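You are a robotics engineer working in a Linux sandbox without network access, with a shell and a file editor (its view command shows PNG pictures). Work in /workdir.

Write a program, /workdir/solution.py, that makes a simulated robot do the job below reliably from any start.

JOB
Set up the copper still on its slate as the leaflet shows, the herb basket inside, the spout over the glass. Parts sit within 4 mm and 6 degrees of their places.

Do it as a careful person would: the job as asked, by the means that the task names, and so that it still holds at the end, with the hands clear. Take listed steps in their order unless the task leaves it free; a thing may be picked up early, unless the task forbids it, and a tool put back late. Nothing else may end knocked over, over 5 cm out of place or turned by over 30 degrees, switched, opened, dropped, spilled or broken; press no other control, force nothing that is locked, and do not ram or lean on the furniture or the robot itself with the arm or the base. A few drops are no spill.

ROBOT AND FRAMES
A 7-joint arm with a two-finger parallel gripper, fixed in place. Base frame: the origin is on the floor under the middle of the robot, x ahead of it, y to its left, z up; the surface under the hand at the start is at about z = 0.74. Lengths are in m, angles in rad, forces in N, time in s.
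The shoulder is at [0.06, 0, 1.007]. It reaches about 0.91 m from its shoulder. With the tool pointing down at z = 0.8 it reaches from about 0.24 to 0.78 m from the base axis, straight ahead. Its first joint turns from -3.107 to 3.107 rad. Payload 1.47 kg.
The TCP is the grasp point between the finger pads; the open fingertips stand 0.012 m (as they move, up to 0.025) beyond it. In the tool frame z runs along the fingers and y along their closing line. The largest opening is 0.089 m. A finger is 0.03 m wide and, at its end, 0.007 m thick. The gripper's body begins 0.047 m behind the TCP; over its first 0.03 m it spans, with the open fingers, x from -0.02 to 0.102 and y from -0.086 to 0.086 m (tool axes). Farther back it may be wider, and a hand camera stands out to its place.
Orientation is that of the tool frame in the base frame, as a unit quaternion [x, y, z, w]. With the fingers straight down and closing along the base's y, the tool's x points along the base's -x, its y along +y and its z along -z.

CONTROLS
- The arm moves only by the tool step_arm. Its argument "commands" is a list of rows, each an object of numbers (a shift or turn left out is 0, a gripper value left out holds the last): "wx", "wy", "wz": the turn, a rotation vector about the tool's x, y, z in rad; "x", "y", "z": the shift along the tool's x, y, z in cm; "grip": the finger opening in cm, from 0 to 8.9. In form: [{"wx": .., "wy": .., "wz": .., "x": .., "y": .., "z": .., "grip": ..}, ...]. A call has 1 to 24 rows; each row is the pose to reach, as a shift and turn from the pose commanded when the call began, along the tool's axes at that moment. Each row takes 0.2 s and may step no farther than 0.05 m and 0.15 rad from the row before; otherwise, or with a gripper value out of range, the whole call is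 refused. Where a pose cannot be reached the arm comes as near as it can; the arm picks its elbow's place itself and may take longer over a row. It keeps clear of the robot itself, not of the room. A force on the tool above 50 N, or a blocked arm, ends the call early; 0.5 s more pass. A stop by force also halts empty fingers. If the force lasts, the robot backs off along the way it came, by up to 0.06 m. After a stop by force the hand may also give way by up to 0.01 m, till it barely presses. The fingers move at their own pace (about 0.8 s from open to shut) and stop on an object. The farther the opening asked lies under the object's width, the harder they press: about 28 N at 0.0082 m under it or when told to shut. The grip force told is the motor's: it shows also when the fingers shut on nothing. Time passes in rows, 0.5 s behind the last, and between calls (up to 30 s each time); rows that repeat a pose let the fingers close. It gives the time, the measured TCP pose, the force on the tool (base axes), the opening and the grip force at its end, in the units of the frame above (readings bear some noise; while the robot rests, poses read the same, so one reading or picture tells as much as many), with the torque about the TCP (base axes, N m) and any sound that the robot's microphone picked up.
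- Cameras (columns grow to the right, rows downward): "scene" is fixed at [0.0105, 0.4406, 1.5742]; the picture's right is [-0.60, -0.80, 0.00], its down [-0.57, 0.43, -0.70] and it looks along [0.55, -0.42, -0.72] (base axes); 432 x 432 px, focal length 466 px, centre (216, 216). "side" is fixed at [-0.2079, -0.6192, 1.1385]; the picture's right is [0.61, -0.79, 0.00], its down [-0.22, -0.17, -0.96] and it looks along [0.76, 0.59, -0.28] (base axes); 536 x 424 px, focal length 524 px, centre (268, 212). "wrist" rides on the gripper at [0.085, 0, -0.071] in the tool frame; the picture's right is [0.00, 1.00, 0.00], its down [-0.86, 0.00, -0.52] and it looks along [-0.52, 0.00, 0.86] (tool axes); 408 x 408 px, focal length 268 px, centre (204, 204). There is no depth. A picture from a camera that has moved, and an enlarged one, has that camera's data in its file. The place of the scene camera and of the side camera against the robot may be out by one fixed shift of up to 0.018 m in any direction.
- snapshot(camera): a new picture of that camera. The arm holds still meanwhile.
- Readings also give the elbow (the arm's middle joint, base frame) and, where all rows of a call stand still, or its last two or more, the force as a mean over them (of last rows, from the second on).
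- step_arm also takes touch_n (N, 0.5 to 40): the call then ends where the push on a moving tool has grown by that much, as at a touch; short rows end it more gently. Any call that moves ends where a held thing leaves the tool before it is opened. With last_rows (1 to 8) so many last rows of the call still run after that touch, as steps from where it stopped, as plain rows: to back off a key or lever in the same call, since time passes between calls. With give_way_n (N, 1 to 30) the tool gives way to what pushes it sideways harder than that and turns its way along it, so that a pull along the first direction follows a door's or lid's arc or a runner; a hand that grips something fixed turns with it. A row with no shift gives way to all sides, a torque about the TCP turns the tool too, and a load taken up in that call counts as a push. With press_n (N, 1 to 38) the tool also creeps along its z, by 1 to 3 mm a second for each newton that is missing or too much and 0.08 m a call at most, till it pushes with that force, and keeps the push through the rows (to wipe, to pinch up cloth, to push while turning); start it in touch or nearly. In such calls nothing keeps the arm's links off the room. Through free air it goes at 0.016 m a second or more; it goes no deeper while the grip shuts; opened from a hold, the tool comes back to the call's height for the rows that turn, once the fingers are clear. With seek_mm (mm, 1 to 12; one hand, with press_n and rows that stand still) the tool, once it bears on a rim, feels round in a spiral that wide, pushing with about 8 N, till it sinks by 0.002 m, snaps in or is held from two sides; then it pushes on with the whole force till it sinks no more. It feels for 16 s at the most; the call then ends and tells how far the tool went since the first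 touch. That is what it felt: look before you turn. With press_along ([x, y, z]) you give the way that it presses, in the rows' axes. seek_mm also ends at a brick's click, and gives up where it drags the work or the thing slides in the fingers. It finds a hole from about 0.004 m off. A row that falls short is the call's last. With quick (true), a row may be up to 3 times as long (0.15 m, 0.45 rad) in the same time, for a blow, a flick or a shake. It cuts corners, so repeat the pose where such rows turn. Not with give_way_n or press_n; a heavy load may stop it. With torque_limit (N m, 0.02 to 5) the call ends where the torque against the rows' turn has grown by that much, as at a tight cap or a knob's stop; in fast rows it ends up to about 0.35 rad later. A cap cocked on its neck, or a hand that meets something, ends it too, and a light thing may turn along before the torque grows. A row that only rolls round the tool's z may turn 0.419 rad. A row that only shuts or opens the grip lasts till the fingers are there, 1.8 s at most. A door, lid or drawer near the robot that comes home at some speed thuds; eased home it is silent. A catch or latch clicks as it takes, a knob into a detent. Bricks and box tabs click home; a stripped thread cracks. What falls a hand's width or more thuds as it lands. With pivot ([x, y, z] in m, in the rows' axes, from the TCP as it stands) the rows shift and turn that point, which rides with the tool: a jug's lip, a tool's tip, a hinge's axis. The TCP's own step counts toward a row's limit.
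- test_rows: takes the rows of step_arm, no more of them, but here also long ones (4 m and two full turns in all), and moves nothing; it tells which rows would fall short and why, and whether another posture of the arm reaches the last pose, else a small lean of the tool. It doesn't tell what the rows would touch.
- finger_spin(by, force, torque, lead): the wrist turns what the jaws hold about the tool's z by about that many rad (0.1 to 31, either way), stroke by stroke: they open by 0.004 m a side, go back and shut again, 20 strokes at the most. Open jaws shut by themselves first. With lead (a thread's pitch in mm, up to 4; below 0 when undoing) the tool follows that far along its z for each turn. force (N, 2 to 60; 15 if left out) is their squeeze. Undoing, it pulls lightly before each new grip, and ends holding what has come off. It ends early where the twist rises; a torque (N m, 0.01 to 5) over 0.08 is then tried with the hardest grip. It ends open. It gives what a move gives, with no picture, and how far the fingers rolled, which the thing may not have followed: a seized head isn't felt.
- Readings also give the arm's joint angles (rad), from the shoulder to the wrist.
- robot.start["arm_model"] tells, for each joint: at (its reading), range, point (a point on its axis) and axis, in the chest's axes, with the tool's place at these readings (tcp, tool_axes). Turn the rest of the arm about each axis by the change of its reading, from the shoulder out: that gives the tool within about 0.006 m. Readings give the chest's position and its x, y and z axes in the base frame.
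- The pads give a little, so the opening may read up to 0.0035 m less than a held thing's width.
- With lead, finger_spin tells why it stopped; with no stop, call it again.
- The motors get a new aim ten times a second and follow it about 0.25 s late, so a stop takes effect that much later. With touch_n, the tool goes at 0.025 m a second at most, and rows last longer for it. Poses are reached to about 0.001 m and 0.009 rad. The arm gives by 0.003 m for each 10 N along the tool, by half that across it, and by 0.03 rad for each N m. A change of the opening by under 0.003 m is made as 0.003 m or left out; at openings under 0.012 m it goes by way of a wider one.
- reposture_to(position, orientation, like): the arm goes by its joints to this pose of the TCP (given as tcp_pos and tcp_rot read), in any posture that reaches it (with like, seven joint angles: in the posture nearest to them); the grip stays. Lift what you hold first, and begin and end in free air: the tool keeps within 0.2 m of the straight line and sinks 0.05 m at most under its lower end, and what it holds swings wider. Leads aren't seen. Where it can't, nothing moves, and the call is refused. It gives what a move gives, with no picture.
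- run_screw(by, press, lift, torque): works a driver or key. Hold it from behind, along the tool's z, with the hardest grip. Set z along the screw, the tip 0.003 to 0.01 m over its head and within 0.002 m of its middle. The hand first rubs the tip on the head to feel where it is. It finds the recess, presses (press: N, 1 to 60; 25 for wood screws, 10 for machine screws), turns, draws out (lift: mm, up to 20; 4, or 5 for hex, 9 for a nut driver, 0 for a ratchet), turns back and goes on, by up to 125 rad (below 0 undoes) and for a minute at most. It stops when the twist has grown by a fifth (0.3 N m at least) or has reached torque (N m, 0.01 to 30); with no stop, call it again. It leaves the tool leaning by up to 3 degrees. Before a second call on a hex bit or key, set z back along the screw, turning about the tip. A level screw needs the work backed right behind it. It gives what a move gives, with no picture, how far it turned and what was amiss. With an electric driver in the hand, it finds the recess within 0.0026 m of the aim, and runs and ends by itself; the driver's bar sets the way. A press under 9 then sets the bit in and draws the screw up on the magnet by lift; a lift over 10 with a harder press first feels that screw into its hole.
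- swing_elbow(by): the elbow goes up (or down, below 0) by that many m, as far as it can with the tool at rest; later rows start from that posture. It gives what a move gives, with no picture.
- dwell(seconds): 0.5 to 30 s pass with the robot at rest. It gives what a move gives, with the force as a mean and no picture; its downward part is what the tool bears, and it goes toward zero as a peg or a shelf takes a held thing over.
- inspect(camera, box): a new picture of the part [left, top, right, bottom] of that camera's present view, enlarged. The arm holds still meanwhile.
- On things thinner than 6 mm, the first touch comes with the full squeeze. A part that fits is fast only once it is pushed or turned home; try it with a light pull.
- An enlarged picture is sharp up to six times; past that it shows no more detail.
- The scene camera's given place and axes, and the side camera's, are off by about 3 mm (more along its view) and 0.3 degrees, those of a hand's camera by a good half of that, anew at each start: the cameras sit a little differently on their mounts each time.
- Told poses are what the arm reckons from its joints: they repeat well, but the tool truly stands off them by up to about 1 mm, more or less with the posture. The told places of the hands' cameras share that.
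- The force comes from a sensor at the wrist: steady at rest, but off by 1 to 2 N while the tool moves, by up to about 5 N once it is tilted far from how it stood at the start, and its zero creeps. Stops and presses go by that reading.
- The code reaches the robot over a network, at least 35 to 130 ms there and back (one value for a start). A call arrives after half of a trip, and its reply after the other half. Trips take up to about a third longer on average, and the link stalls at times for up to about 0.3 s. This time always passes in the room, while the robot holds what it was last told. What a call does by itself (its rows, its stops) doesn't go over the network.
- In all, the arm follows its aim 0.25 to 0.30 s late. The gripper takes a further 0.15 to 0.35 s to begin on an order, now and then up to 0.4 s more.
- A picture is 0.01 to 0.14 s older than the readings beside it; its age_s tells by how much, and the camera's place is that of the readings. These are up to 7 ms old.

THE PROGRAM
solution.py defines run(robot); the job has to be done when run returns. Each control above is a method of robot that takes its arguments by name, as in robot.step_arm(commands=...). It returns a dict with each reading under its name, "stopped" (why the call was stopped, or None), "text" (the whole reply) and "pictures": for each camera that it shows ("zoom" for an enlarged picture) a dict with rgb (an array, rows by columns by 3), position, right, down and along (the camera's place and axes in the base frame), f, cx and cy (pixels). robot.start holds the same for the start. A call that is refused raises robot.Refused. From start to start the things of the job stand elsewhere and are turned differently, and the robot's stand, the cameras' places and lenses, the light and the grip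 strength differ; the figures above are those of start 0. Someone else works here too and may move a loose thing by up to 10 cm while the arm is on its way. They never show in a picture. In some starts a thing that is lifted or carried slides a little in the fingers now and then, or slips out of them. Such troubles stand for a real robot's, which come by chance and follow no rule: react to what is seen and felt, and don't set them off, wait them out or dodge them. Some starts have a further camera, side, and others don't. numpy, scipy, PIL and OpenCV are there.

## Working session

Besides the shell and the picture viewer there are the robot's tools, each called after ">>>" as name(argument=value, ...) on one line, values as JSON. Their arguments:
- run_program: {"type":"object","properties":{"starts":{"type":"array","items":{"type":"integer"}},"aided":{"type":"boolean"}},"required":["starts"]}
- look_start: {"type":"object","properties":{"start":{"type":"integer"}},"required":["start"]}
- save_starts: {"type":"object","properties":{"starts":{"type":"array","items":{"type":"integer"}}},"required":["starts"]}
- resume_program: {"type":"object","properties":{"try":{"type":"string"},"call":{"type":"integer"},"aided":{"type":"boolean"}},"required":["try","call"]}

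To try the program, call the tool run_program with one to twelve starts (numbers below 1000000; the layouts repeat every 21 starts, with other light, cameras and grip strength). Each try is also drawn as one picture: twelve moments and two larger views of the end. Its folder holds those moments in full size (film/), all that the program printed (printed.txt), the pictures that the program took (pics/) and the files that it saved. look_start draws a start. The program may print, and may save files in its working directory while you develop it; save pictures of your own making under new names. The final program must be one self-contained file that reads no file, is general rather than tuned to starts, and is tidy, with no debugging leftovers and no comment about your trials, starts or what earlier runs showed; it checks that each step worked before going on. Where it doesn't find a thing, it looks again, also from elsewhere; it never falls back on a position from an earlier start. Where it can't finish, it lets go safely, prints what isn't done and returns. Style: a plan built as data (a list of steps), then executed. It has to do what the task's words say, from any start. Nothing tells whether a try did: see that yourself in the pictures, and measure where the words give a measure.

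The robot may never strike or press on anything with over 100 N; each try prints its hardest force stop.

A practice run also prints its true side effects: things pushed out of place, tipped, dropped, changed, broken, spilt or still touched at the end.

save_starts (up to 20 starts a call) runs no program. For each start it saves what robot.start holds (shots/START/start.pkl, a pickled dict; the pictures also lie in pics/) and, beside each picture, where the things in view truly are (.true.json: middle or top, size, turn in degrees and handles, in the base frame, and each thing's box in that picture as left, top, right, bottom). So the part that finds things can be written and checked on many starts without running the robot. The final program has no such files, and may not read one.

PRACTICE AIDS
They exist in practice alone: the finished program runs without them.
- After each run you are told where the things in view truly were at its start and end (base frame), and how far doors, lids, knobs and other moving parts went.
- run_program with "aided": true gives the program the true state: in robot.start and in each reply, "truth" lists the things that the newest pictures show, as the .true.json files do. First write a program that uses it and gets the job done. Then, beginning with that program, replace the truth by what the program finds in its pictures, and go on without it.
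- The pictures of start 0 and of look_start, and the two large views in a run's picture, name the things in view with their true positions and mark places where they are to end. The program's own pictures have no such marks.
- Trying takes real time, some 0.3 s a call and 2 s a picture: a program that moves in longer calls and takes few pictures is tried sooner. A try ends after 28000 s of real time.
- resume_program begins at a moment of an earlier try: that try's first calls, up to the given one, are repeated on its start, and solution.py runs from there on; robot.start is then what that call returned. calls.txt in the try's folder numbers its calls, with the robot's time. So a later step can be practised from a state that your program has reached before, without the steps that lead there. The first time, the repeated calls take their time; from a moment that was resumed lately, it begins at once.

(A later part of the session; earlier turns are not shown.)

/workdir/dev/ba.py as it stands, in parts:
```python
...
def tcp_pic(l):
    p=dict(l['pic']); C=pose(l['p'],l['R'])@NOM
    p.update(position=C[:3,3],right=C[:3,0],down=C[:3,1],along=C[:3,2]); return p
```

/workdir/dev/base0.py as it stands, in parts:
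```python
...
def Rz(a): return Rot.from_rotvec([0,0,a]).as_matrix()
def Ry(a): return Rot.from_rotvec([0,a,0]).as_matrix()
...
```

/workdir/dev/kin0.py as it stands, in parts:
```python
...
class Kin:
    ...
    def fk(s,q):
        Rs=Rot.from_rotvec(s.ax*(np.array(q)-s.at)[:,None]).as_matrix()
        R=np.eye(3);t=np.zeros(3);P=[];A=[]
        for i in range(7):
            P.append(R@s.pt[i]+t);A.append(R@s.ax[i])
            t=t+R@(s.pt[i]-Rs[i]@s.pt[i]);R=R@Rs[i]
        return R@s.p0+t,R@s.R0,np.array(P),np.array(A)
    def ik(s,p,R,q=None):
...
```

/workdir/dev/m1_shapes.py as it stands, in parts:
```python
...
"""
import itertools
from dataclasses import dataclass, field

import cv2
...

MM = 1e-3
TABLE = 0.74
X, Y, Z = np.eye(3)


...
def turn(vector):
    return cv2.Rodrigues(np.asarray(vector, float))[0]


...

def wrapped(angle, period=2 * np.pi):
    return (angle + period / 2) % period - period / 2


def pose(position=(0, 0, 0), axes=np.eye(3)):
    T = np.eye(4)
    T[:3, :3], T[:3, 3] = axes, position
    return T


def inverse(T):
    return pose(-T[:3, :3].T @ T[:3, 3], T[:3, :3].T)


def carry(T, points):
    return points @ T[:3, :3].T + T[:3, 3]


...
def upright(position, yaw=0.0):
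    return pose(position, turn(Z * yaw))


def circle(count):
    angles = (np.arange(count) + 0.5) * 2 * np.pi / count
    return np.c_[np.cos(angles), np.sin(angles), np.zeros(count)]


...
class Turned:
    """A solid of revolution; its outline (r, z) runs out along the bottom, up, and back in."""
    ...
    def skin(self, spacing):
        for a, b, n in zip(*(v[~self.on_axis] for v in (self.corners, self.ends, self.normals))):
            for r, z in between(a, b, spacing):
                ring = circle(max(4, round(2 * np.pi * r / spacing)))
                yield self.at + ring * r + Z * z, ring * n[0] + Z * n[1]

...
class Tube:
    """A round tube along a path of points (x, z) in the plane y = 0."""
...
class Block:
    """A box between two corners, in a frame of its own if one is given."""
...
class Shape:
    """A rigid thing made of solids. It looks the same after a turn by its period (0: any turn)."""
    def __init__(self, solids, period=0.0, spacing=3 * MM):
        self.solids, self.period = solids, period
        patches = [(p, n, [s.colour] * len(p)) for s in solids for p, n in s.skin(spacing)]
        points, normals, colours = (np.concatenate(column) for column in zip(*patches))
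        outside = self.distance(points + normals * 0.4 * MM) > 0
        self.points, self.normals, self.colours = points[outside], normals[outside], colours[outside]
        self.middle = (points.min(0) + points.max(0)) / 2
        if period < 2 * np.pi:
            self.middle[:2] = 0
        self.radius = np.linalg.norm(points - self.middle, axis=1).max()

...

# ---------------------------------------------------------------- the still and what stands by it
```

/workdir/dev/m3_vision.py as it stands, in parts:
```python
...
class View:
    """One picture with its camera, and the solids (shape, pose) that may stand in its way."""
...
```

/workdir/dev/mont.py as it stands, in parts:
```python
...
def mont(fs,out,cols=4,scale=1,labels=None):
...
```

```bash
cd /workdir/dev; cat base0.py kin0.py hand0.py ba.py dbg.py mont.py; cat ../solution.py
```

```text
import numpy as np, pickle, time, os
from scipy.spatial.transform import Rotation as Rot
np.set_printoptions(precision=4,suppress=True,linewidth=200)
def Rz(a): return Rot.from_rotvec([0,0,a]).as_matrix()
def Ry(a): return Rot.from_rotvec([0,a,0]).as_matrix()
def Rx(a): return Rot.from_rotvec([a,0,0]).as_matrix()
DOWN=np.diag([-1.,1,-1])
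def tool(yaw,tilt=0): return Rz(yaw)@Ry(-tilt)@DOWN
class Arm:
    def __init__(s,robot):
        s.r=robot; s.take(robot.start); s.log=[]
    def take(s,r):
        s.last=r
        if 'tcp_pos' in r:
            s.p=np.array(r['tcp_pos']); s.R=Rot.from_quat(r['tcp_rot']).as_matrix()
        return r
    def go(s,p,R=None,grip=None,step=.045,turn=.14,**kw):
        R=s.R if R is None else R
        while True:
            d=s.R.T@(np.array(p)-s.p); w=Rot.from_matrix(s.R.T@R).as_rotvec()
            n=int(max(1,np.ceil(np.linalg.norm(d)/step),np.ceil(np.linalg.norm(w)/turn)))
            rows=[]
            for i in range(1,min(n,24)+1):
                a=d*i/n*100;b=w*i/n
                row=dict(x=a[0],y=a[1],z=a[2],wx=b[0],wy=b[1],wz=b[2])
                if grip is not None: row['grip']=grip*100
                rows.append({k:float(v) for k,v in row.items()})
            r=s.take(s.r.step_arm(commands=rows,**kw))
            if n<=24 or r['stopped']: return r
    def zoom(s,cam,pic,P,half,tag):
        d=np.array(P)-pic['position']; z=d@pic['along']
        u=pic['cx']+pic['f']*(d@pic['right'])/z; v=pic['cy']+pic['f']*(d@pic['down'])/z
        h=pic['f']*half/z
        H,W=pic['rgb'].shape[:2]
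        hw=h*W/H
        u=np.clip(u,hw,W-hw); v=np.clip(v,h,H-h)
        r=s.r.inspect(camera=cam,box=[int(u-hw),int(v-h),int(u+hw),int(v+h)])
        s.log.append(dict(tag=tag,cam=cam,pic=r['pictures']['zoom'],p=s.p,R=s.R,q=s.last.get('joint angles')))
        return r
    def snap(s,cam,tag):
        r=s.r.snapshot(camera=cam)
        s.log.append(dict(tag=tag,cam=cam,pic=r['pictures'][cam],p=s.p,R=s.R,q=s.last.get('joint angles')))
        return r['pictures'][cam]
from base0 import *
class Kin:
    def __init__(s,start):
        m=start['arm_model']; base=np.array(start['chest position'])
        s.at=np.array(m['at']); s.lim=np.array(m['range']); s.pt=np.array(m['point'])+base
        s.ax=np.array(m['axis']); s.ax/=np.linalg.norm(s.ax,axis=1)[:,None]
        s.p0=np.array(m['tcp'])+base; s.R0=Rot.from_matrix(np.array(m['tool_axes']).T).as_matrix()
    def fk(s,q):
        Rs=Rot.from_rotvec(s.ax*(np.array(q)-s.at)[:,None]).as_matrix()
        R=np.eye(3);t=np.zeros(3);P=[];A=[]
        for i in range(7):
            P.append(R@s.pt[i]+t);A.append(R@s.ax[i])
            t=t+R@(s.pt[i]-Rs[i]@s.pt[i]);R=R@Rs[i]
        return R@s.p0+t,R@s.R0,np.array(P),np.array(A)
    def ik(s,p,R,q=None):
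        if q is None:
            b=np.arctan2(p[1],p[0]-.06)
            q=np.array([b,.3,0,1.6,0,1.3,0]); _,R1,_,_=s.fk(q)
            x=R1.T@R[:,0]; q[6]=np.clip(np.arctan2(x[1],x[0]),-2.9,2.9)
        q=np.array(q,float); W=np.array([1,1,.3,1,1,1,1])
        for _ in range(80):
            p1,R1,P,A=s.fk(q)
            e=np.r_[p-p1,.3*Rot.from_matrix(R@R1.T).as_rotvec()]
            if np.linalg.norm(e)<2e-4: return q
            J=np.vstack([np.cross(A,p1-P).T,.3*A.T])*W
            dq=W*(J.T@np.linalg.solve(J@J.T+1e-4*np.eye(6),e))
            q=np.clip(q+dq*min(1,.4/abs(dq).max()),s.lim[:,0]+.03,s.lim[:,1]-.03)
        return None
def tip(w):
    sa=(0.035465-(0.0889-w)/2)/.055
    return .012+.055*np.sqrt(1-sa*sa)-.042
from m1_shapes import *
import functools
def tip(opening):
    sine = (0.035465 - (0.0889 - opening) / 2) / 0.055
    return 0.055 * np.sqrt(1 - sine ** 2) - 0.030
def fingers(opening):
    y, z = opening / 2 / MM, tip(opening) / MM
    spans = [(16, y, y + 7, z - 42, z), (8, y + 7, y + 14, z - 42, z - 8), (15, y + 2, y + 26, z - 58, z - 38),
             (11, y + 2, y + 38, z - 68, z - 48), (7, 20, min(87, y + 51), -90, z - 58)]
    return [Block('iron', (-x, min(s * a, s * b), low), (x, max(s * a, s * b), high))
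            for x, a, b, low, high in spans for s in (-1, 1)]
@functools.lru_cache(None)
def fshape(o): return Shape(fingers(o)+[Block('white',(-24,-52,-100),(30,52,-46))],2*np.pi,8*MM)
import pickle,time,json,os
import geo
from geo import *; from m3_vision import *; from dbg import *; from mont import mont
from scipy.spatial import cKDTree
np.set_printoptions(precision=2,suppress=True,linewidth=160)
if os.path.exists('G.json'): G.update(json.load(open('G.json')))
class Lite:
    def __init__(s,solids,*a): s.solids=solids
def lite(g,name):
    old=geo.Shape; geo.Shape=Lite
    try: return models(g)[name]()
    finally: geo.Shape=old
def alledges(S,eye,sp): return np.concatenate([e[0] for s in S.solids for e in s.edges(eye,sp)])
def bundle(name,keys,obs,mount,reaches,fit_mount=False,gsig=1.0):
    """obs: list of dict(pics,T,free(list of twists),screens, wrist(bool))"""
    G0={k:G[k] for k in keys}; nk=len(keys)
    for o in obs: o['a']=np.zeros(len(o['free'])); o['T0']=o['T'].copy()
    idx=np.cumsum([nk+6]+[len(o['free']) for o in obs])
    for reach in reaches:
        S=models(G)[name](); P=[lite({**G,k:G[k]+.02},name) for k in keys]
        N=idx[-1]; H=np.zeros((N,N)); b=np.zeros(N); ws=[];ms=[]
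        for oi,o in enumerate(obs):
            T=o['T']; piv=carry(o['T0'],S.middle); o['q']=[]
            for pic in o['pics']:
                v=View(pic,mount if o['wrist'] else np.eye(4),o.get('screens',()))
                rows,miss,w=edge_terms(v,S,T,piv,reach*MM)
                if not len(w): continue
                sp=np.clip(8/v.scale(piv),MM,6*MM)
                pts,_,_=v.edges(S,T,sp); loc=carry(inverse(T),pts); eye=carry(inverse(T),v.eye)
                J=np.zeros((len(w),N)); pull=rows[:,:3]
                for k,Sp in enumerate(P):
                    E=alledges(Sp,eye,sp); d,j=cKDTree(E).query(loc)
                    J[:,k]=np.where(d<1e-4,((E[j]-loc)@T[:3,:3].T*pull).sum(1)/.02,0)
                if fit_mount and o['wrist']:
                    Rc=v.camera[:3,:3]
                    J[:,nk:nk+3]=-pull@Rc*.002; J[:,nk+3:nk+6]=-np.cross(pts-v.eye,pull)@Rc*.003
                J[:,idx[oi]:idx[oi+1]]=rows@np.array(o['free']).T
                o['q'].append(w.mean()); ws.append(w);ms.append(miss)
                w=w/max(1,(1/v.scale(piv)/.0003))**2
                s=.0003
                H+=J.T*w@J/s**2; b+=J.T*w@miss/s**2
        cur=np.r_[[G[k]-G0[k] for k in keys],mount[:3,3]/.002,turn_vector(mount[:3,:3])/.003,*[o['a'] for o in obs]]
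        pr=np.ones(N); pr[:nk]=1/gsig**2
        if not fit_mount: cur[nk:nk+6]=0
        d=np.linalg.solve(H+np.diag(pr),b-pr*cur); sd=np.sqrt(np.diag(np.linalg.inv(H+np.diag(pr))))
        for k,x in zip(keys,d): G[k]+=float(np.clip(x,-.7,.7))
        if fit_mount: mount=mount@pose(d[nk:nk+3]*.002,turn(d[nk+3:nk+6]*.003))
        for oi,o in enumerate(obs):
            o['a']+=d[idx[oi]:idx[oi+1]]; o['T']=nudged(o['T0'],o['a']@np.array(o['free']),carry(o['T0'],S.middle))
    w=np.concatenate(ws);m=np.concatenate(ms)
    print(name,'q %.2f rms %.3f'%(w.mean(),1000*np.sqrt((w*m*m).sum()/w.sum())),' '.join('%s=%.2f(%.2f)'%(k,G[k],s) for k,s in zip(keys,sd)))
    if fit_mount: print('mount',mount[:3,3]*1000,np.degrees(turn_vector(mount[:3,:3])))
    return mount,models(G)[name]()
def save(): json.dump(G,open('G.json','w'))
NOM=pose([.085,0,-.07],Rotation.from_matrix(np.array([[0,1,0],[-.8557,0,-.5175],[-.5175,0,.8557]]).T).as_matrix())
def tcp_pic(l):
    p=dict(l['pic']); C=pose(l['p'],l['R'])@NOM
    p.update(position=C[:3,3],right=C[:3,0],down=C[:3,1],along=C[:3,2]); return p
import numpy as np,cv2
from m1_shapes import *
def overlay(view,items,up=1,gain=1.2):
    im=np.clip(view.rgb*gain,0,255).astype(np.uint8)
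    if up!=1: im=cv2.resize(im,None,fx=up,fy=up,interpolation=cv2.INTER_CUBIC)
    for shape,T in items:
        p,px,n=view.edges(shape,T,np.clip(5/view.scale(carry(T,shape.middle)),.5e-3,8e-3))
        for u in px: cv2.circle(im,tuple(np.round(((u+.5)*up-.5)*16).astype(int)),12,(0,255,255),-1,cv2.LINE_AA,4)
    return im
import sys
from PIL import Image, ImageDraw
def mont(fs,out,cols=4,scale=1,labels=None):
    ims=[Image.open(f).convert('RGB') if isinstance(f,str) else Image.fromarray(f) for f in fs]
    w=max(i.width for i in ims);h=max(i.height for i in ims)
    rows=(len(ims)+cols-1)//cols
    M=Image.new('RGB',(w*cols,h*rows))
    for k,i in enumerate(ims):
        M.paste(i,(k%cols*w,k//cols*h))
        if labels: ImageDraw.Draw(M).text((k%cols*w+3,k//cols*h+3),str(labels[k]),fill=(255,255,0))
    if scale!=1: M=M.resize((int(M.width*scale),int(M.height*scale)),Image.LANCZOS)
    M.save(out)
if __name__=='__main__':
    mont(sys.argv[4:],sys.argv[1],int(sys.argv[2]),float(sys.argv[3]),[f.split('/')[-1] for f in sys.argv[4:]])
import sys; sys.path.insert(0,'/workdir/dev')
from kin0 import *
def run(robot):
    A=Arm(robot); K=Kin(robot.start)
    T={t['name']:t for t in robot.start['truth']}
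    def rep(p,R):
        q=K.ik(np.array(p),R)
        if q is None: return False
        r=A.take(robot.reposture_to(position=list(map(float,p)),orientation=list(map(float,Rot.from_matrix(R).as_quat())),like=list(map(float,q))))
        return True
    def grip(w):
        r=A.take(robot.step_arm(commands=[dict(grip=w*100)]))
    def look(c,yaw,tilt,dist):
        R=tool(yaw,np.radians(tilt))
        return np.array(c)-R@(np.array([.085,0,-.071])+dist*np.array([-.518,0,.856])),R
    side=robot.start['pictures']['side']
    show=np.array([.28,-.33,1.03]); v=show-side['position']; vy=np.arctan2(v[1],v[0])
    try:
      for a in (np.pi,np.pi/2):
        rep(show,tool(vy+a))
        for w in (.089,.05,.015):
            grip(w); A.take(robot.dwell(seconds=.5))
            A.zoom('side',side,show+[0,0,.07],.125,'hand %.3f'%w)
            if a==np.pi: A.snap('wrist','fingers %.3f'%w)
            if a!=np.pi: break
      A.zoom('side',side,show+[0,0,.14],.2,'hand all')
      grip(.089)
      for n,t in T.items():
        if n in('slate still base','copper still leaflet'): continue
        c=np.array(t['centre']); b=np.arctan2(c[1],c[0]-.06); got=0
        for yaw,tilt in ((20,0),(75,0),(-75,0),(-30,15),(180,-25),(130,0),(-130,0),(30,30)):
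            if got>=4: break
            p,R=look(c,b+np.radians(yaw),tilt,.27 if 'pipe' in n else .22)
            if p[0]>.7 or p[2]<.86: continue
            if K.ik(p,R) is None: continue
            A.go([*A.p[:2],max(A.p[2],.93)])
            if not rep(p+[0,0,max(0,.93-p[2])],R): continue
            A.go(p,R); A.take(robot.dwell(seconds=.5)); got+=1
            Rc=R@np.array([[0,1,0],[-.8557,0,-.5175],[-.5175,0,.8557]]).T
            pic=dict(position=A.p+R@[.085,0,-.07],right=Rc[:,0],down=Rc[:,1],along=Rc[:,2],f=268.2,cx=204,cy=204,rgb=np.zeros((408,408)))
            r=A.zoom('wrist',pic,c,np.linalg.norm(t['size'])*.5,n); A.log[-1]['truth']=r['truth']
        print(n,got)
    finally:
        pickle.dump(A.log,open('log.pkl','wb'))
```

```bash
cd /workdir/dev; cat > t7.py <<'EOF'
from ba import *
L=pickle.load(open('../runs/006_start0/log.pkl','rb'))
for i,l in enumerate(L): print(i,l['tag'],l['cam'],np.round(l['p'],3),l['pic']['f'])
mont([np.asarray(L[i]['pic']['rgb'],np.uint8) for i in range(20,24)],'../pics/m.png',2)
EOF
python t7.py; cat ../shots/0/pics/*scene.true.json | python -c "
import json,sys
d=json.load(sys.stdin)
print(json.dumps(d,indent=0)[:1500])"; ls ../shots/0/pics
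```

```text
0 slate full wrist [ 0.48 -0.02  0.94] 268.2
1 slate wrist [ 0.48 -0.02  0.94] 994.6
2 slate wrist [ 0.48 -0.02  0.94] 1127.9
3 slate wrist [ 0.48 -0.02  0.94] 1657.7
4 slate full wrist [ 0.55 -0.07  0.95] 268.2
5 slate wrist [ 0.55 -0.07  0.95] 1072.6
6 slate wrist [ 0.55 -0.07  0.95] 1062.2
7 slate wrist [ 0.55 -0.07  0.95] 1458.8
8 slate full wrist [0.62 0.   0.95] 268.2
9 slate wrist [0.62 0.   0.95] 951.4
10 slate wrist [0.62 0.   0.95] 1151.7
11 slate wrist [0.62 0.   0.95] 1764.7
12 slate full wrist [0.55 0.07 0.95] 268.2
13 slate wrist [0.55 0.07 0.95] 828.9
14 slate wrist [0.55 0.07 0.95] 1257.6
15 slate wrist [0.55 0.07 0.95] 2104.0
16 slate full wrist [0.52 0.01 0.96] 268.2
17 slate wrist [0.52 0.01 0.96] 951.4
18 slate wrist [0.52 0.01 0.96] 1127.9
19 slate wrist [0.52 0.01 0.96] 1764.7
20 leaflet full wrist [0.67 0.1  1.15] 268.2
21 leaflet wrist [0.67 0.1  1.15] 367.1
22 leaflet wrist [0.67 0.1  1.15] 582.0
23 leaflet wrist [0.67 0.1  1.15] 495.1
24 holder full wrist [ 0.61 -0.22  0.92] 268.2
25 holder wrist [ 0.61 -0.22  0.92] 457.8
26 holder full wrist [ 0.71 -0.17  0.95] 268.2
27 holder wrist [ 0.71 -0.17  0.95] 457.8
28 herb basket held wrist [0.69 0.18 0.93] 268.2
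29 herb basket profile side [ 0.28 -0.33  1.16] 2896.3
30 swan neck pipe held wrist [ 0.72 -0.2   0.93] 268.2
31 swan neck pipe profile side [ 0.28 -0.33  1.17] 1232.2
32 swan neck pipe profile side [ 0.28 -0.33  1.17] 2321.8
33 swan neck pipe profile side [ 0.28 -0.33  1.17] 2265.7
34 empty holder wrist [ 0.72 -0.2   0.93] 268.2
35 empty holder wrist [ 0.72 -0.2   0.93] 625.2
36 empty holder side [ 0.72 -0.2   0.93] 2200.4
37 cooling pot held wrist [0.38 0.01 0.93] 268.2
38 cooling pot profile side [ 0.28 -0.33  1.16] 1777.9
{
"time_s": 0.0,
"things": [
{
"name": "spirit burner",
"centre": [
0.679,
-0.042,
0.759
],
"size": [
0.04,
0.04,
0.037
],
"yaw": 141.0,
"tilt": 0,
"foot_top_z": [
0.74,
0.777
],
"box": [
202,
200,
218,
217
]
},
{
"name": "collecting glass",
"centre": [
0.654,
0.032,
0.762
],
"size": [
0.042,
0.04,
0.044
],
"yaw": 6.0,
"tilt": 0,
"foot_top_z": [
0.74,
0.784
],
"box": [
182,
211,
200,
235
]
},
{
"name": "iron trivet",
"centre": [
0.549,
0.267,
0.768
],
"size": [
0.086,
0.092,
0.056
],
"yaw": -89.0,
"tilt": 0,
"foot_top_z": [
0.74,
0.796
],
"box": [
104,
278,
153,
329
]
},
{
"name": "copper boiler",
"centre": [
0.712,
0.326,
0.779
],
"size": [
0.094,
0.094,
0.078
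],
"yaw": 48.0,
"tilt": 0,
"foot_top_z": [
0.74,
0.818
],
"box": [
43,
242,
88,
286
]
},
{
"name": "herb basket",
"centre": [
0.686,
0.181,
0.767
],
"size": [
0.048,
0.048,
0.055
],
"yaw": 105.0,
"tilt": 0,
"foot_top_z": [
0.74,
0.795
],
"box": [
119,
233,
140,
257
]
},
{
"name": "onion dome",
"centre": [
0.459,
-0.399,
0.776
],
"size": [
0.072,
0.072,
0.072
],
"yaw": -54.0,
"tilt": 0,
"foot_top_z": [
0.74,
0.812
],
"box": [
360,
178,
389,
209
]
},
{
"name": "cooling pot",
"centre": [
0.357,
0.009,
0.787
],
"size": [
0.093,
0.056,
0.095
],
"yaw": 173.0,
"tilt": 0,
"foot_top_z": [
0.74,
0.835
],
"box": [
264,
271,
297,
325
]
},
{
"name": "swan neck pipe",
"centre": [
0.716,
-0.198,
0.803
],
"size": [
0.137,
0.017,
0.093
],
"yaw": -87.0,
"tilt": 0,
"foot_top_z": [
0.756,
0.849
],
"box": [
229,
147,
268,
172
]
},
{
"name"
000_scene.json
000_scene.png
000_scene.true.json
000_side.json
000_side.png
000_side.true.json
000_wrist.json
000_wrist.png
000_wrist.true.json
```

View /workdir/pics/m.png

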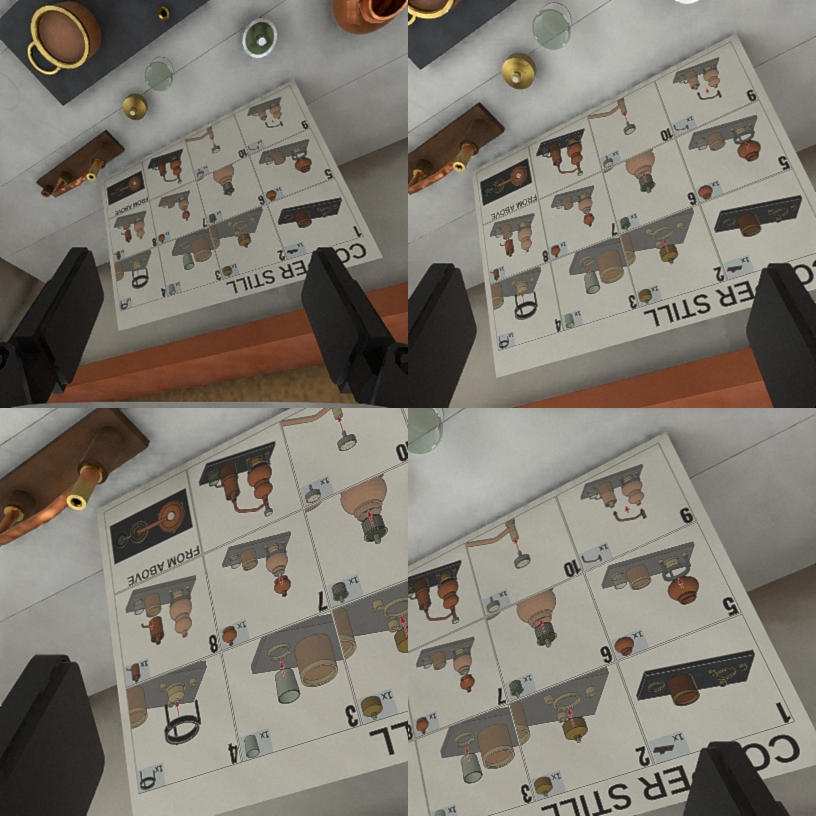

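```bash
cd /workdir/dev; cat > t7.py <<'EOF'
from ba import *
L=pickle.load(open('../runs/006_start0/log.pkl','rb'))
mount=pickle.load(open('mount0.pkl','rb'))
print(type(mount))
mount=mount if isinstance(mount,np.ndarray) else mount[0]
v=View(tcp_pic(L[20]),mount)
def hit(u,z):
    d=v.camera[:3,:3]@np.r_[(np.array(u)-v.centre)/v.f,1]; return v.eye+d*(z-v.eye[2])/d[2]
for u,z in (((102,181),.742),((291,80),.742),((119,329),1.005),((383,258),1.005)):
    print(hit(u,z)*1000)
import glob
for s in range(20):
    d=json.load(open(f'../shots/{s}/pics/000_scene.true.json'))['things']
    for t in d:
        if 'leaflet' in t['name']: print(s,t['centre'],t['size'],t['yaw'],t['tilt'])
ims=[]
for s in (0,4,6,1):
    st=pickle.load(open(f'../shots/{s}/start.pkl','rb'))
    ims.append(np.asarray(st['pictures']['side']['rgb'],np.uint8))
mont(ims,'../pics/m.png',2)
EOF
python t7.py
```

```text
<class 'numpy.ndarray'>
[ 772.2  -212.93  742.  ]
[776.82 205.13 742.  ]
[ 913.56 -210.56 1005.  ]
[ 928.21  206.04 1005.  ]
4 [0.839, 0.072, 0.873] [0.42, 0.193, 0.265] -88.0 0
6 [0.849, -0.164, 0.873] [0.42, 0.193, 0.265] -93.0 0
```

View /workdir/pics/m.png

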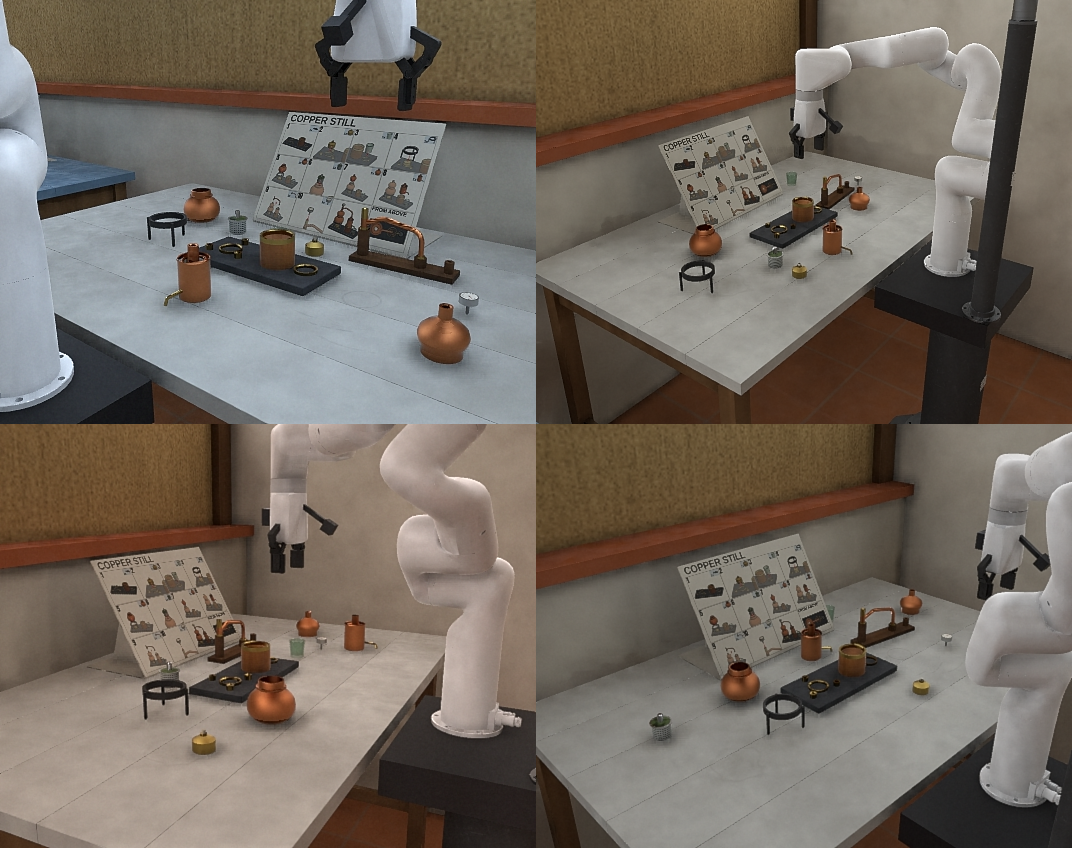

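```bash
cd /workdir/dev; cat > t7.py <<'EOF'
from ba import *
import glob
for s in range(20):
    seen={}
    for f in glob.glob(f'../shots/{s}/pics/*.true.json'):
        for t in json.load(open(f))['things']: seen[t['name']]=t
    print(s,[ (seen[n]['centre'][:2],seen[n]['yaw']) for n in ('copper still leaflet','slate still base','pipe holder') if n in seen], len(seen))
L=pickle.load(open('../runs/007_start0/log.pkl','rb'))
ims=[np.asarray(l['pic']['rgb'],np.uint8) for n in ('collecting glass','cooling pot','thermometer') for l in [l for l in L if l['tag']==n][:3]]
mont(ims,'../pics/m.png',3)
EOF
python t7.py; cat t6.py
```

```text
0 [([0.55, 0.0], -90.0), ([0.717, -0.223], -87.0)] 11
1 [([0.55, -0.05], -90.0)] 10
2 [([0.55, 0.15], -90.0), ([0.666, -0.151], -89.0)] 11
3 [] 9
4 [([0.839, 0.072], -88.0), ([0.55, 0.05], -90.0), ([0.578, -0.22], -83.0)] 12
5 [([0.55, 0.1], -90.0), ([0.67, -0.135], -89.0)] 11
6 [([0.849, -0.164], -93.0), ([0.55, -0.05], -90.0), ([0.689, -0.243], -91.0)] 12
7 [([0.6, 0.05], -90.0), ([0.702, -0.218], -71.0)] 11
8 [([0.55, 0.05], -90.0)] 10
9 [([0.55, 0.0], -90.0), ([0.671, -0.215], -96.0)] 11
10 [([0.55, -0.15], -90.0)] 10
11 [] 9
12 [([0.55, 0.05], -90.0), ([0.705, -0.139], -88.0)] 11
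13 [([0.55, 0.05], -90.0), ([0.586, -0.268], -72.0)] 11
14 [([0.55, -0.05], -90.0)] 10
15 [([0.6, 0.05], -90.0)] 10
16 [([0.55, 0.1], -90.0), ([0.65, -0.176], -109.0)] 11
17 [([0.55, 0.05], -90.0), ([0.649, -0.224], -108.0)] 11
18 [([0.65, 0.05], -90.0)] 10
19 [([0.55, -0.05], -90.0)] 10
from ba import *; from hand0 import *
L=pickle.load(open(f'../runs/007_start0/log.pkl','rb'))
Lp=sum([pickle.load(open(f'../runs/00{i}_start0/log.pkl','rb')) for i in (4,5,6)],[])
mount=pickle.load(open('mount0.pkl','rb'))
N={'burner':('spirit burner','b'),'glass':('collecting glass','g'),'trivet':('iron trivet','t'),'boiler':('copper boiler','B'),'basket':('herb basket','k'),'dome':('onion dome','d'),'pot':('cooling pot','p'),'pipe':('swan neck pipe','n'),'thermometer':('thermometer','m'),'holder':('pipe holder','h')}
v=np.array([.28,-.33,0])-[-0.2079,-0.6192,0]; v/=np.linalg.norm(v); ex=np.array([v[1],-v[0],0]); vy=np.arctan2(v[1],v[0])
sh=ex*(-.009)+np.array([0,0,-.003])+v*.004
C={'burner':([.28,-.33,1.1063],0),'glass':([.279,-.33,1.095],0),'trivet':([.2794,-.3295,1.0885],0),'boiler':([.284,-.327,1.0748],0),'basket':([.281,-.329,1.0895],1),'dome':([.279,-.331,1.080],0),'pot':([.2798,-.3302,1.0793],1),'thermometer':([.279,-.3305,1.099],0),'pipe':(np.array([.28,-.331,1.0863])-ex*.06,1)}
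G['t_R']=45.5
import sys
ims=[]
for n in sys.argv[1:]:
    long,pre=N[n]; S=models(G)[n](); obs=[]
    for l in [l for l in L if l['tag']==long]:
        t=[t for t in l['truth'] if t['name']==long][0]
        off={'pot':-.0185,'pipe':-.06,'holder':-.085}.get(n,0); a=np.radians(t['yaw'])
        T=upright([t['centre'][0]+off*np.cos(a),t['centre'][1]+off*np.sin(a),.74+(.016 if n=='pipe' else 0)],a)
        scr=[(fshape(.0889),pose(l['p'],l['R']))]
        if n=='holder': scr.append((models(G)['pipe'](),shifted(T,Z*.016)))
        if n=='pipe': scr.append((models(G)['holder'](),shifted(T,-Z*.016)))
        pic=tcp_pic(l); vw=View(pic,mount,scr)
        if n=='trivet':
            T,s=search(S,shifted(T,0),[vw],twist_grid((shift_by(X*.001),5),(shift_by(Y*.001),5),(turn_by(Z*.05),21)),.001)
        T,s=search(S,T,[vw],twist_grid((shift_by(X*.0005),5),(shift_by(Y*.0005),5)),.0005)
        obs.append(dict(pics=[pic],T=T,wrist=True,screens=scr,free=[shift_by(X*.001),shift_by(Y*.001),shift_by(Z*.0001),turn_by(Z*.02)]))
    # tie the views to one common place
    cm=np.mean([o['T'][:3,3] for o in obs],0)
    for o in obs: o['T'][:3,3]=cm; o['free'][0]=shift_by(X*.0003); o['free'][1]=shift_by(Y*.0003)
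    if n in C:
        P=[l for l in Lp if l['tag']==long+' profile'][C[n][1]:]
        pics=[{**l['pic'],'position':l['pic']['position']+sh} for l in P]
        yaw={'trivet':np.radians(61),'pot':np.radians(-60),'pipe':np.radians(-59)}.get(n,0)
        T=upright(C[n][0],yaw); l=P[0]
        w={'burner':.04,'glass':.04,'trivet':.084,'boiler':.05,'basket':.012,'dome':.019,'pot':.056,'thermometer':.03,'pipe':.01}[n]
        scr=[(fshape(w),pose(l['p'],l['R']))]
        T,s=search(S,T,[View(p,np.eye(4),scr) for p in pics],twist_grid((shift_by(ex*.0005),5),(shift_by(Z*.0005),5),(turn_by(Z*.05),21 if n=='trivet' else 0)),.0005)
        obs.append(dict(pics=pics,T=T,wrist=False,screens=scr,free=[shift_by(ex*.002),shift_by(v*.003),shift_by(Z*.002),turn_by(Z*.02),turn_by(X*.01),turn_by(Y*.01)]))
    keys=[k for k in G if k.split('_')[0]==pre or (k[0]==pre and k[1].isdigit())]
    if n=='pipe': keys.remove('n_L')
    _,S=bundle(n,keys,obs,mount,[2,1.5,1,1,.7,.7,.5,.5,.5] if n!='holder' else [4,3,3,2,2,2,1.5,1,1,.7,.7],False,.7 if n!='holder' else 3)
    print(cm,[((o['T'][:3,3]-o['T0'][:3,3])*1000).round(1).tolist() for o in obs],np.degrees(heading(obs[0]['T'])))
    for o in obs[:2]+obs[-1:]: ims.append(overlay(View(o['pics'][0],mount if o['wrist'] else np.eye(4),o['screens']),[(S,o['T'])])[:408,-472:][:,:408] if not o['wrist'] else overlay(View(o['pics'][0],mount,o['screens']),[(S,o['T'])]))
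save()
mont(ims,'../pics/m.png',6,.8)
```

View /workdir/pics/m.png

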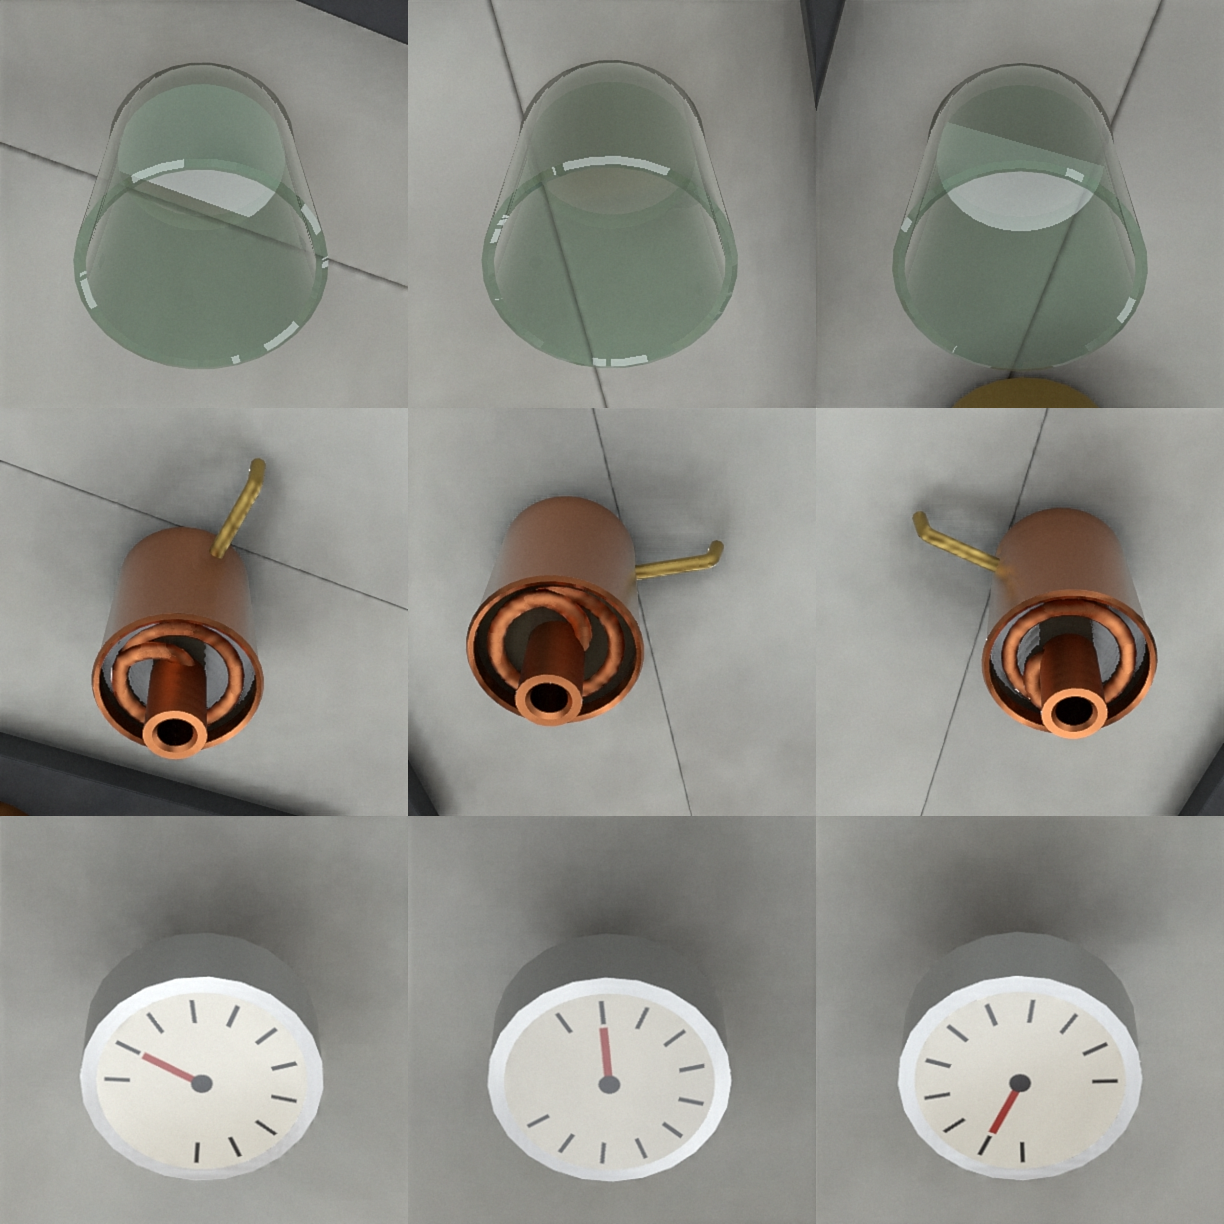

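```bash
mkdir -p /workdir/src && cd /workdir/src && cp ../dev/m1_shapes.py m1.py && python - <<'EOF'
s=open('m1.py').read()
s=s[:s.index('# ---------------------------------------------------------------- the still and what stands by it')].rstrip()+'\n'
s=s.replace("import itertools\nfrom dataclasses import dataclass, field\n","import functools\nimport itertools\nfrom dataclasses import dataclass, replace\n")
s=s.replace("X, Y, Z = np.eye(3)\n","DEGREE = np.pi / 180\nFULL_TURN = 2 * np.pi\nX, Y, Z = np.eye(3)\n").replace("MM = 1e-3\nTABLE = 0.74\n","TABLE = 0.74\nMM = 1e-3\n")
s=s.replace("period=2 * np.pi)","period=FULL_TURN)").replace("* 2 * np.pi / count","* FULL_TURN / count").replace("2 * np.pi * r / spacing","FULL_TURN * r / spacing").replace("period < 2 * np.pi","period < FULL_TURN")
open('m1.py','w').write(s)
EOF
cat > m2.py <<'EOF'
from m1 import *
# ---------------------------------------------------------------- the still and what stands by it

def rod(colour, radius, low, high, at=(0, 0)):
    return Turned(colour, [(0, low), (radius, low), (radius, high), (0, high)], at)


def peg(colour, radius, low, high, at=(0, 0)):
    """A rod with a tapered foot."""
    return Turned(colour, [(0, low), (radius - 1.6, low), (radius, low + 3.7), (radius, high), (0, high)], at)


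def collar(colour, radius, bore, low, high, at=(0, 0)):
    """A ring with a chamfered mouth."""
    return Turned(colour, [(bore, low), (radius, low), (radius, high), (bore + 1.3, high),
                           (bore, high - 1.6)], at)


LEGS = 45.5 * np.array([(0, 1), (-0.866, -0.5), (0.866, -0.5)])

SHAPES = {
    'slate': Shape([
        Block('slate', (-144, -64.3, 0), (144, 64.3, 18)),
        collar('brass', 24.45, 20.65, 18, 24, (-80, 0)),
        collar('brass', 22.45, 18.6, 18, 24, (106, 0)),
        *[collar('brass', 8, 4.05, 18, 29, leg + (-80, 0)) for leg in LEGS],
        rod('copper', 34, 18, 68, (40, 0)),
        collar('brass', 34, 28.75, 68, 77, (40, 0))], FULL_TURN, 5 * MM),
    'holder': Shape([
        Block('wood', (-19.7, -24.7, 0), (189.8, 24.7, 11.7)),
        collar('wood', 11.8, 5.6, 11.7, 67),
        collar('wood', 11.8, 5.6, 11.7, 30, (120, 0)),
        collar('wood', 7.9, 3.2, 11.7, 33, (170, 0))], FULL_TURN, 5 * MM),
    'leaflet': Shape([
        Block('paper', (-210, 0, 0), (210, 4, 301), pose((0, -92 * MM, 3 * MM), turn(X * -29.5 * DEGREE)))],
        FULL_TURN, 10 * MM),
    'burner': Shape([
        Turned('brass', [(0, 0), (18.4, 0), (19.85, 1.5), (19.85, 20), (7.9, 27), (6, 27), (6, 31), (0, 31)]),
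        Turned('pale', [(0, 31), (3, 31), (3.55, 37), (0, 37)])]),
    'glass': Shape([
        Turned('glass', [(0, 0), (16.5, 0), (17.9, 1.5), (20.3, 44), (18.4, 44), (16, 6), (0, 6)])]),
    'trivet': Shape([
        collar('iron', 42.25, 36.8, 42, 56),
        *[peg('iron', 3.4, 0, 54, leg) for leg in LEGS]], FULL_TURN / 3),
    'boiler': Shape([
        Turned('copper', [(0, 0), (30, 0), (35.3, 4), (35.3, 9), (41.7, 10), (45.8, 19), (46.5, 28), (45.5, 37),
                          (42.1, 45), (34.3, 54), (25, 60), (25, 63), (28.9, 63), (28.9, 66), (25, 66),
                          (24.9, 77), (24.2, 78), (21.3, 78), (21.3, 4), (0, 4)])]),
    'basket': Shape([
        Turned('mesh', [(0, 0), (17.6, 0), (20.65, 3), (20.65, 34), (0, 34)]),
        rod('pale', 23.7, 34, 36),
        Turned('herb', [(0, 36), (19.9, 36), (13, 37.7), (0, 37.7)]),
        Turned('pale', [(0, 37.7), (6, 37.7), (6, 52.8), (4.5, 54.8), (0, 54.8)])]),
    'dome': Shape([
        Turned('copper', [(0, 20), (25.8, 20), (25.8, 0), (28.9, 0), (28.9, 14), (33.5, 21), (35.75, 29),
                          (33.5, 37), (24.35, 46), (9.5, 53.5), (9.5, 72), (6.85, 72), (5.55, 70.3),
                          (5.55, 40), (0, 40)])]),
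    'pot': Shape([
        Turned('copper', [(0, 0), (26, 0), (27.9, 2), (27.9, 72), (28.4, 73.3), (27.6, 75), (26.2, 75),
                          (26.2, 30), (0, 30)]),
        collar('copper', 9.6, 5.5, 30, 95),
        Tube('brass', 2.5, [(27, 20.9), (56.8, 17.1), (58.8, 14.6), (61.4, 6.5)])], FULL_TURN),
    'pipe': Shape([
        peg('copper', 4.95, 0, 14, (120, 0)), rod('brass', 8.45, 14, 18, (120, 0)),
        peg('copper', 4.95, 37, 51), rod('brass', 8.45, 51, 55),
        rod('copper', 7, 55, 73), collar('brass', 7, 3, 73, 93),
        Tube('copper', 4.95, [(4, 63.3), (33, 76.1), (39, 77.8), (46, 78), (100, 67.35), (108, 64.4),
                              (114, 60.3), (117.1, 55), (120, 47), (120, 18)])], FULL_TURN),
    'thermometer': Shape([
        Turned('mesh', [(0, 0), (1.3, 0), (2.6, 3), (2.6, 17.7), (14.95, 21), (14.95, 31.9), (0, 31.9)]),
        rod('pale', 13, 31, 32),
        Block('red', (1, -0.5, 31), (7.8, 0.5, 32.1), upright((0, 0, 0), 198 * DEGREE))], FULL_TURN),
}


@dataclass(eq=False)
class Thing:
    name: str
    shape: Shape
    pose: np.ndarray

    @property
    def middle(self):
        return carry(self.pose, self.shape.middle)

    @property
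    def points(self):
        return carry(self.pose, self.shape.points)

    def moved(self, motion):
        return replace(self, pose=motion @ self.pose)

    def distance(self, points):
        return self.shape.distance(carry(inverse(self.pose), points))

    def hides(self, points, eye):
        back = inverse(self.pose)
        return self.shape.hides(carry(back, points), carry(back, eye))


# ---------------------------------------------------------------- the hand, in the tool's frame

WIDEST = 0.0889


def fingertip(opening):
    """How far the fingertips stand beyond the TCP."""
    return np.sqrt(0.055 ** 2 - (opening / 2 - 0.009) ** 2) - 0.030


@functools.lru_cache(maxsize=None)
def hand_shape(opening_mm):
    y, z = opening_mm / 2, fingertip(opening_mm * MM) / MM
    finger = [(16, y, y + 7, z - 42, z), (8, y + 7, y + 14, z - 42, z - 8), (15, y + 2, y + 26, z - 58, z - 38),
              (11, y + 2, y + 38, z - 68, z - 48), (7, 20, min(87, y + 51), -90, z - 58)]
    boxes = [((-x, min(side * a, side * b), low), (x, max(side * a, side * b), high))
             for x, a, b, low, high in finger for side in (-1, 1)]
    boxes += [((-24, -52, -100), (30, 52, -46)), ((-45, -52, -250), (45, 52, -100)),
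              ((-58, -18, -118), (-24, 18, -80))]
    return Shape([Block('iron', low, high) for low, high in boxes], FULL_TURN, 25 * MM)


CAMERA_SHAPE = Shape([Block('iron', (74, -15, -98), (111, 15, -64)), Block('iron', (35, -6, -127), (80, 6, -85))],
                     FULL_TURN, 25 * MM)


def hand(tool, opening):
    return Thing('hand', hand_shape(round(opening / MM)), tool)
EOF
python -c "
import time;t=time.time()
from m2 import *
print(time.time()-t,{k:len(v.points) for k,v in SHAPES.items()}, fingertip(.0889),fingertip(0))"
```

```text
0.4416823387145996 {'slate': 4927, 'holder': 1770, 'leaflet': 3052, 'burner': 608, 'glass': 1294, 'trivet': 1442, 'boiler': 4273, 'basket': 963, 'dome': 2353, 'pot': 3698, 'pipe': 845, 'thermometer': 383} 0.012051129592437822 0.024258639865002145
```

```bash
cd /workdir/dev; cat > t8.py <<'EOF'
from kin0 import *
for s in (0,1,7):
    st=pickle.load(open(f'../shots/{s}/start.pkl','rb'))
    print(st['chest position'],st['chest axes'], st['arm_model']['point'][:2], st['arm_model']['axis'][0])
st=pickle.load(open('../shots/0/start.pkl','rb'))
K=Kin(st)
print(K.lim.T)
for q4 in np.arange(2,3.1,.1):
    p,R,P,A=K.fk([0,0,0,q4,0,1,0]); print(round(q4,2),np.linalg.norm(P[5]-P[1]),np.linalg.norm(P[6]-P[1]))
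p,R,P,A=K.fk([0,0.3,0,1.6,0,1.3,0]);print(p,R,P,A,sep='\n')
for r,z,t,y in ((.7,.8,0,0),(.72,.8,0,0),(.7,.8,0,1.5),(.75,.8,15,0),(.8,.8,30,0),(.83,.8,30,0),(.83,.8,45,0),(.85,.8,45,0),(.5,1.1,31,0),(.6,1.1,0,0),(.66,1.1,0,0),(.68,1.05,0,0),(.24,.8,0,0),(.24,1.0,0,0),(.6,.9,-30,0),(.5,.8,60,0)):
    R=Ry(-np.radians(t))@Rz(y)@np.diag([1.,-1,-1])
    print(r,z,t,y,K.ik(np.array([.06+r,0,z]),R))
EOF
python t8.py
```

```text
[0.0, -0.0, 1.007] [[1.0, 0.0004, 0.0], [-0.0004, 1.0, 0.0], [0.0, 0.0, 1.0]] [[0.06, 0.0, 0.0], [0.06, 0.0, 0.0]] [0.0, 0.0, 1.0]
[-0.0001, 0.0, 1.0071] [[1.0, 0.0, 0.0], [0.0, 1.0, 0.0], [0.0, 0.0, 1.0]] [[0.06, 0.0, 0.0], [0.06, 0.0, 0.0]] [0.0, 0.0, 1.0]
[0.0, -0.0, 1.0071] [[1.0, 0.0, 0.0], [0.0, 1.0, 0.0], [0.0, 0.0, 1.0]] [[0.06, 0.0, 0.0], [0.06, 0.0, 0.0]] [0.0, 0.0, 1.0]
[[-3.0543 -2.0246 -3.0543 -0.0524 -3.0543 -1.6581 -3.0543]
 [ 3.0543  2.0595  3.0543  3.1591  3.0543  3.1067  3.0543]]
2.0 0.45358857459967056 0.5036709755000022
2.1 0.4300145868392645 0.47640410557613044
2.2 0.405403699348278 0.44829900354646696
2.3 0.37982479017908577 0.41949672004023925
2.4 0.353351617829866 0.3901629316164933
2.5 0.32606376151391614 0.3604970843504624
2.6 0.29804822919990204 0.3307462866281376
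2.7 0.26940226341076834 0.3012266043791053
2.8 0.2402384037512458 0.27235570859641534
2.9 0.21069406094773194 0.24470198400369092
3.0 0.18095077680205454 0.2190539218819815
[0.6073 0.0001 0.9832]
[[ 0.9983 -0.     -0.0583]
 [-0.     -1.      0.0001]
 [-0.0583 -0.0001 -0.9983]]
[[ 0.06    0.      1.007 ]
 [ 0.06    0.      1.007 ]
 [ 0.1466  0.      1.2869]
 [ 0.1967 -0.      1.2714]
 [ 0.5459  0.      1.234 ]
 [ 0.5459  0.      1.234 ]
 [ 0.6161  0.      1.1328]]
[[ 0.      0.      1.    ]
 [ 0.      1.      0.    ]
 [ 0.2955 -0.      0.9554]
 [-0.      1.      0.    ]
 [ 0.9463  0.     -0.3232]
 [-0.      1.      0.    ]
 [-0.0583  0.0001 -0.9983]]
0.7 0.8 0 0 [-0.0001  1.0356 -0.      0.9425 -0.0001  1.1635 -0.0001]
0.72 0.8 0 0 [-0.      1.2144 -0.      0.6167 -0.0001  1.3103 -0.0001]
0.7 0.8 0 1.5 [-0.      1.0358 -0.      0.9422 -0.0001  1.1637 -1.5   ]
0.75 0.8 15 0 [-0.0001  1.0098 -0.      1.0716 -0.0001  0.7984 -0.    ]
0.8 0.8 30 0 [-0.0001  1.0738 -0.      1.0829 -0.0001  0.4613 -0.    ]
0.83 0.8 30 0 [-0.      1.2795 -0.      0.7004 -0.0001  0.6381 -0.    ]
0.83 0.8 45 0 [-0.      1.1468 -0.      1.1163 -0.0002  0.0932  0.0001]
0.85 0.8 45 0 [-0.      1.253  -0.      0.9132 -0.0001  0.19    0.    ]
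0.5 1.1 31 0 [-0.0001 -0.3193 -0.      2.1964  0.      0.7235 -0.0002]
0.6 1.1 0 0 [-0.0001  0.5183 -0.      0.953  -0.0001  1.6702 -0.0001]
0.66 1.1 0 0 None
0.68 1.05 0 0 None
0.24 0.8 0 0 [-0.0002 -0.4768 -0.      3.041  -0.0001  0.5775 -0.0002]
0.24 1.0 0 0 [-0.0002 -0.8565 -0.      2.6265 -0.      1.3716 -0.0002]
0.6 0.9 -30 0 None
0.5 0.8 60 0 [-0.0002  0.6543 -0.      2.6291 -0.0001 -1.189  -0.0001]
```

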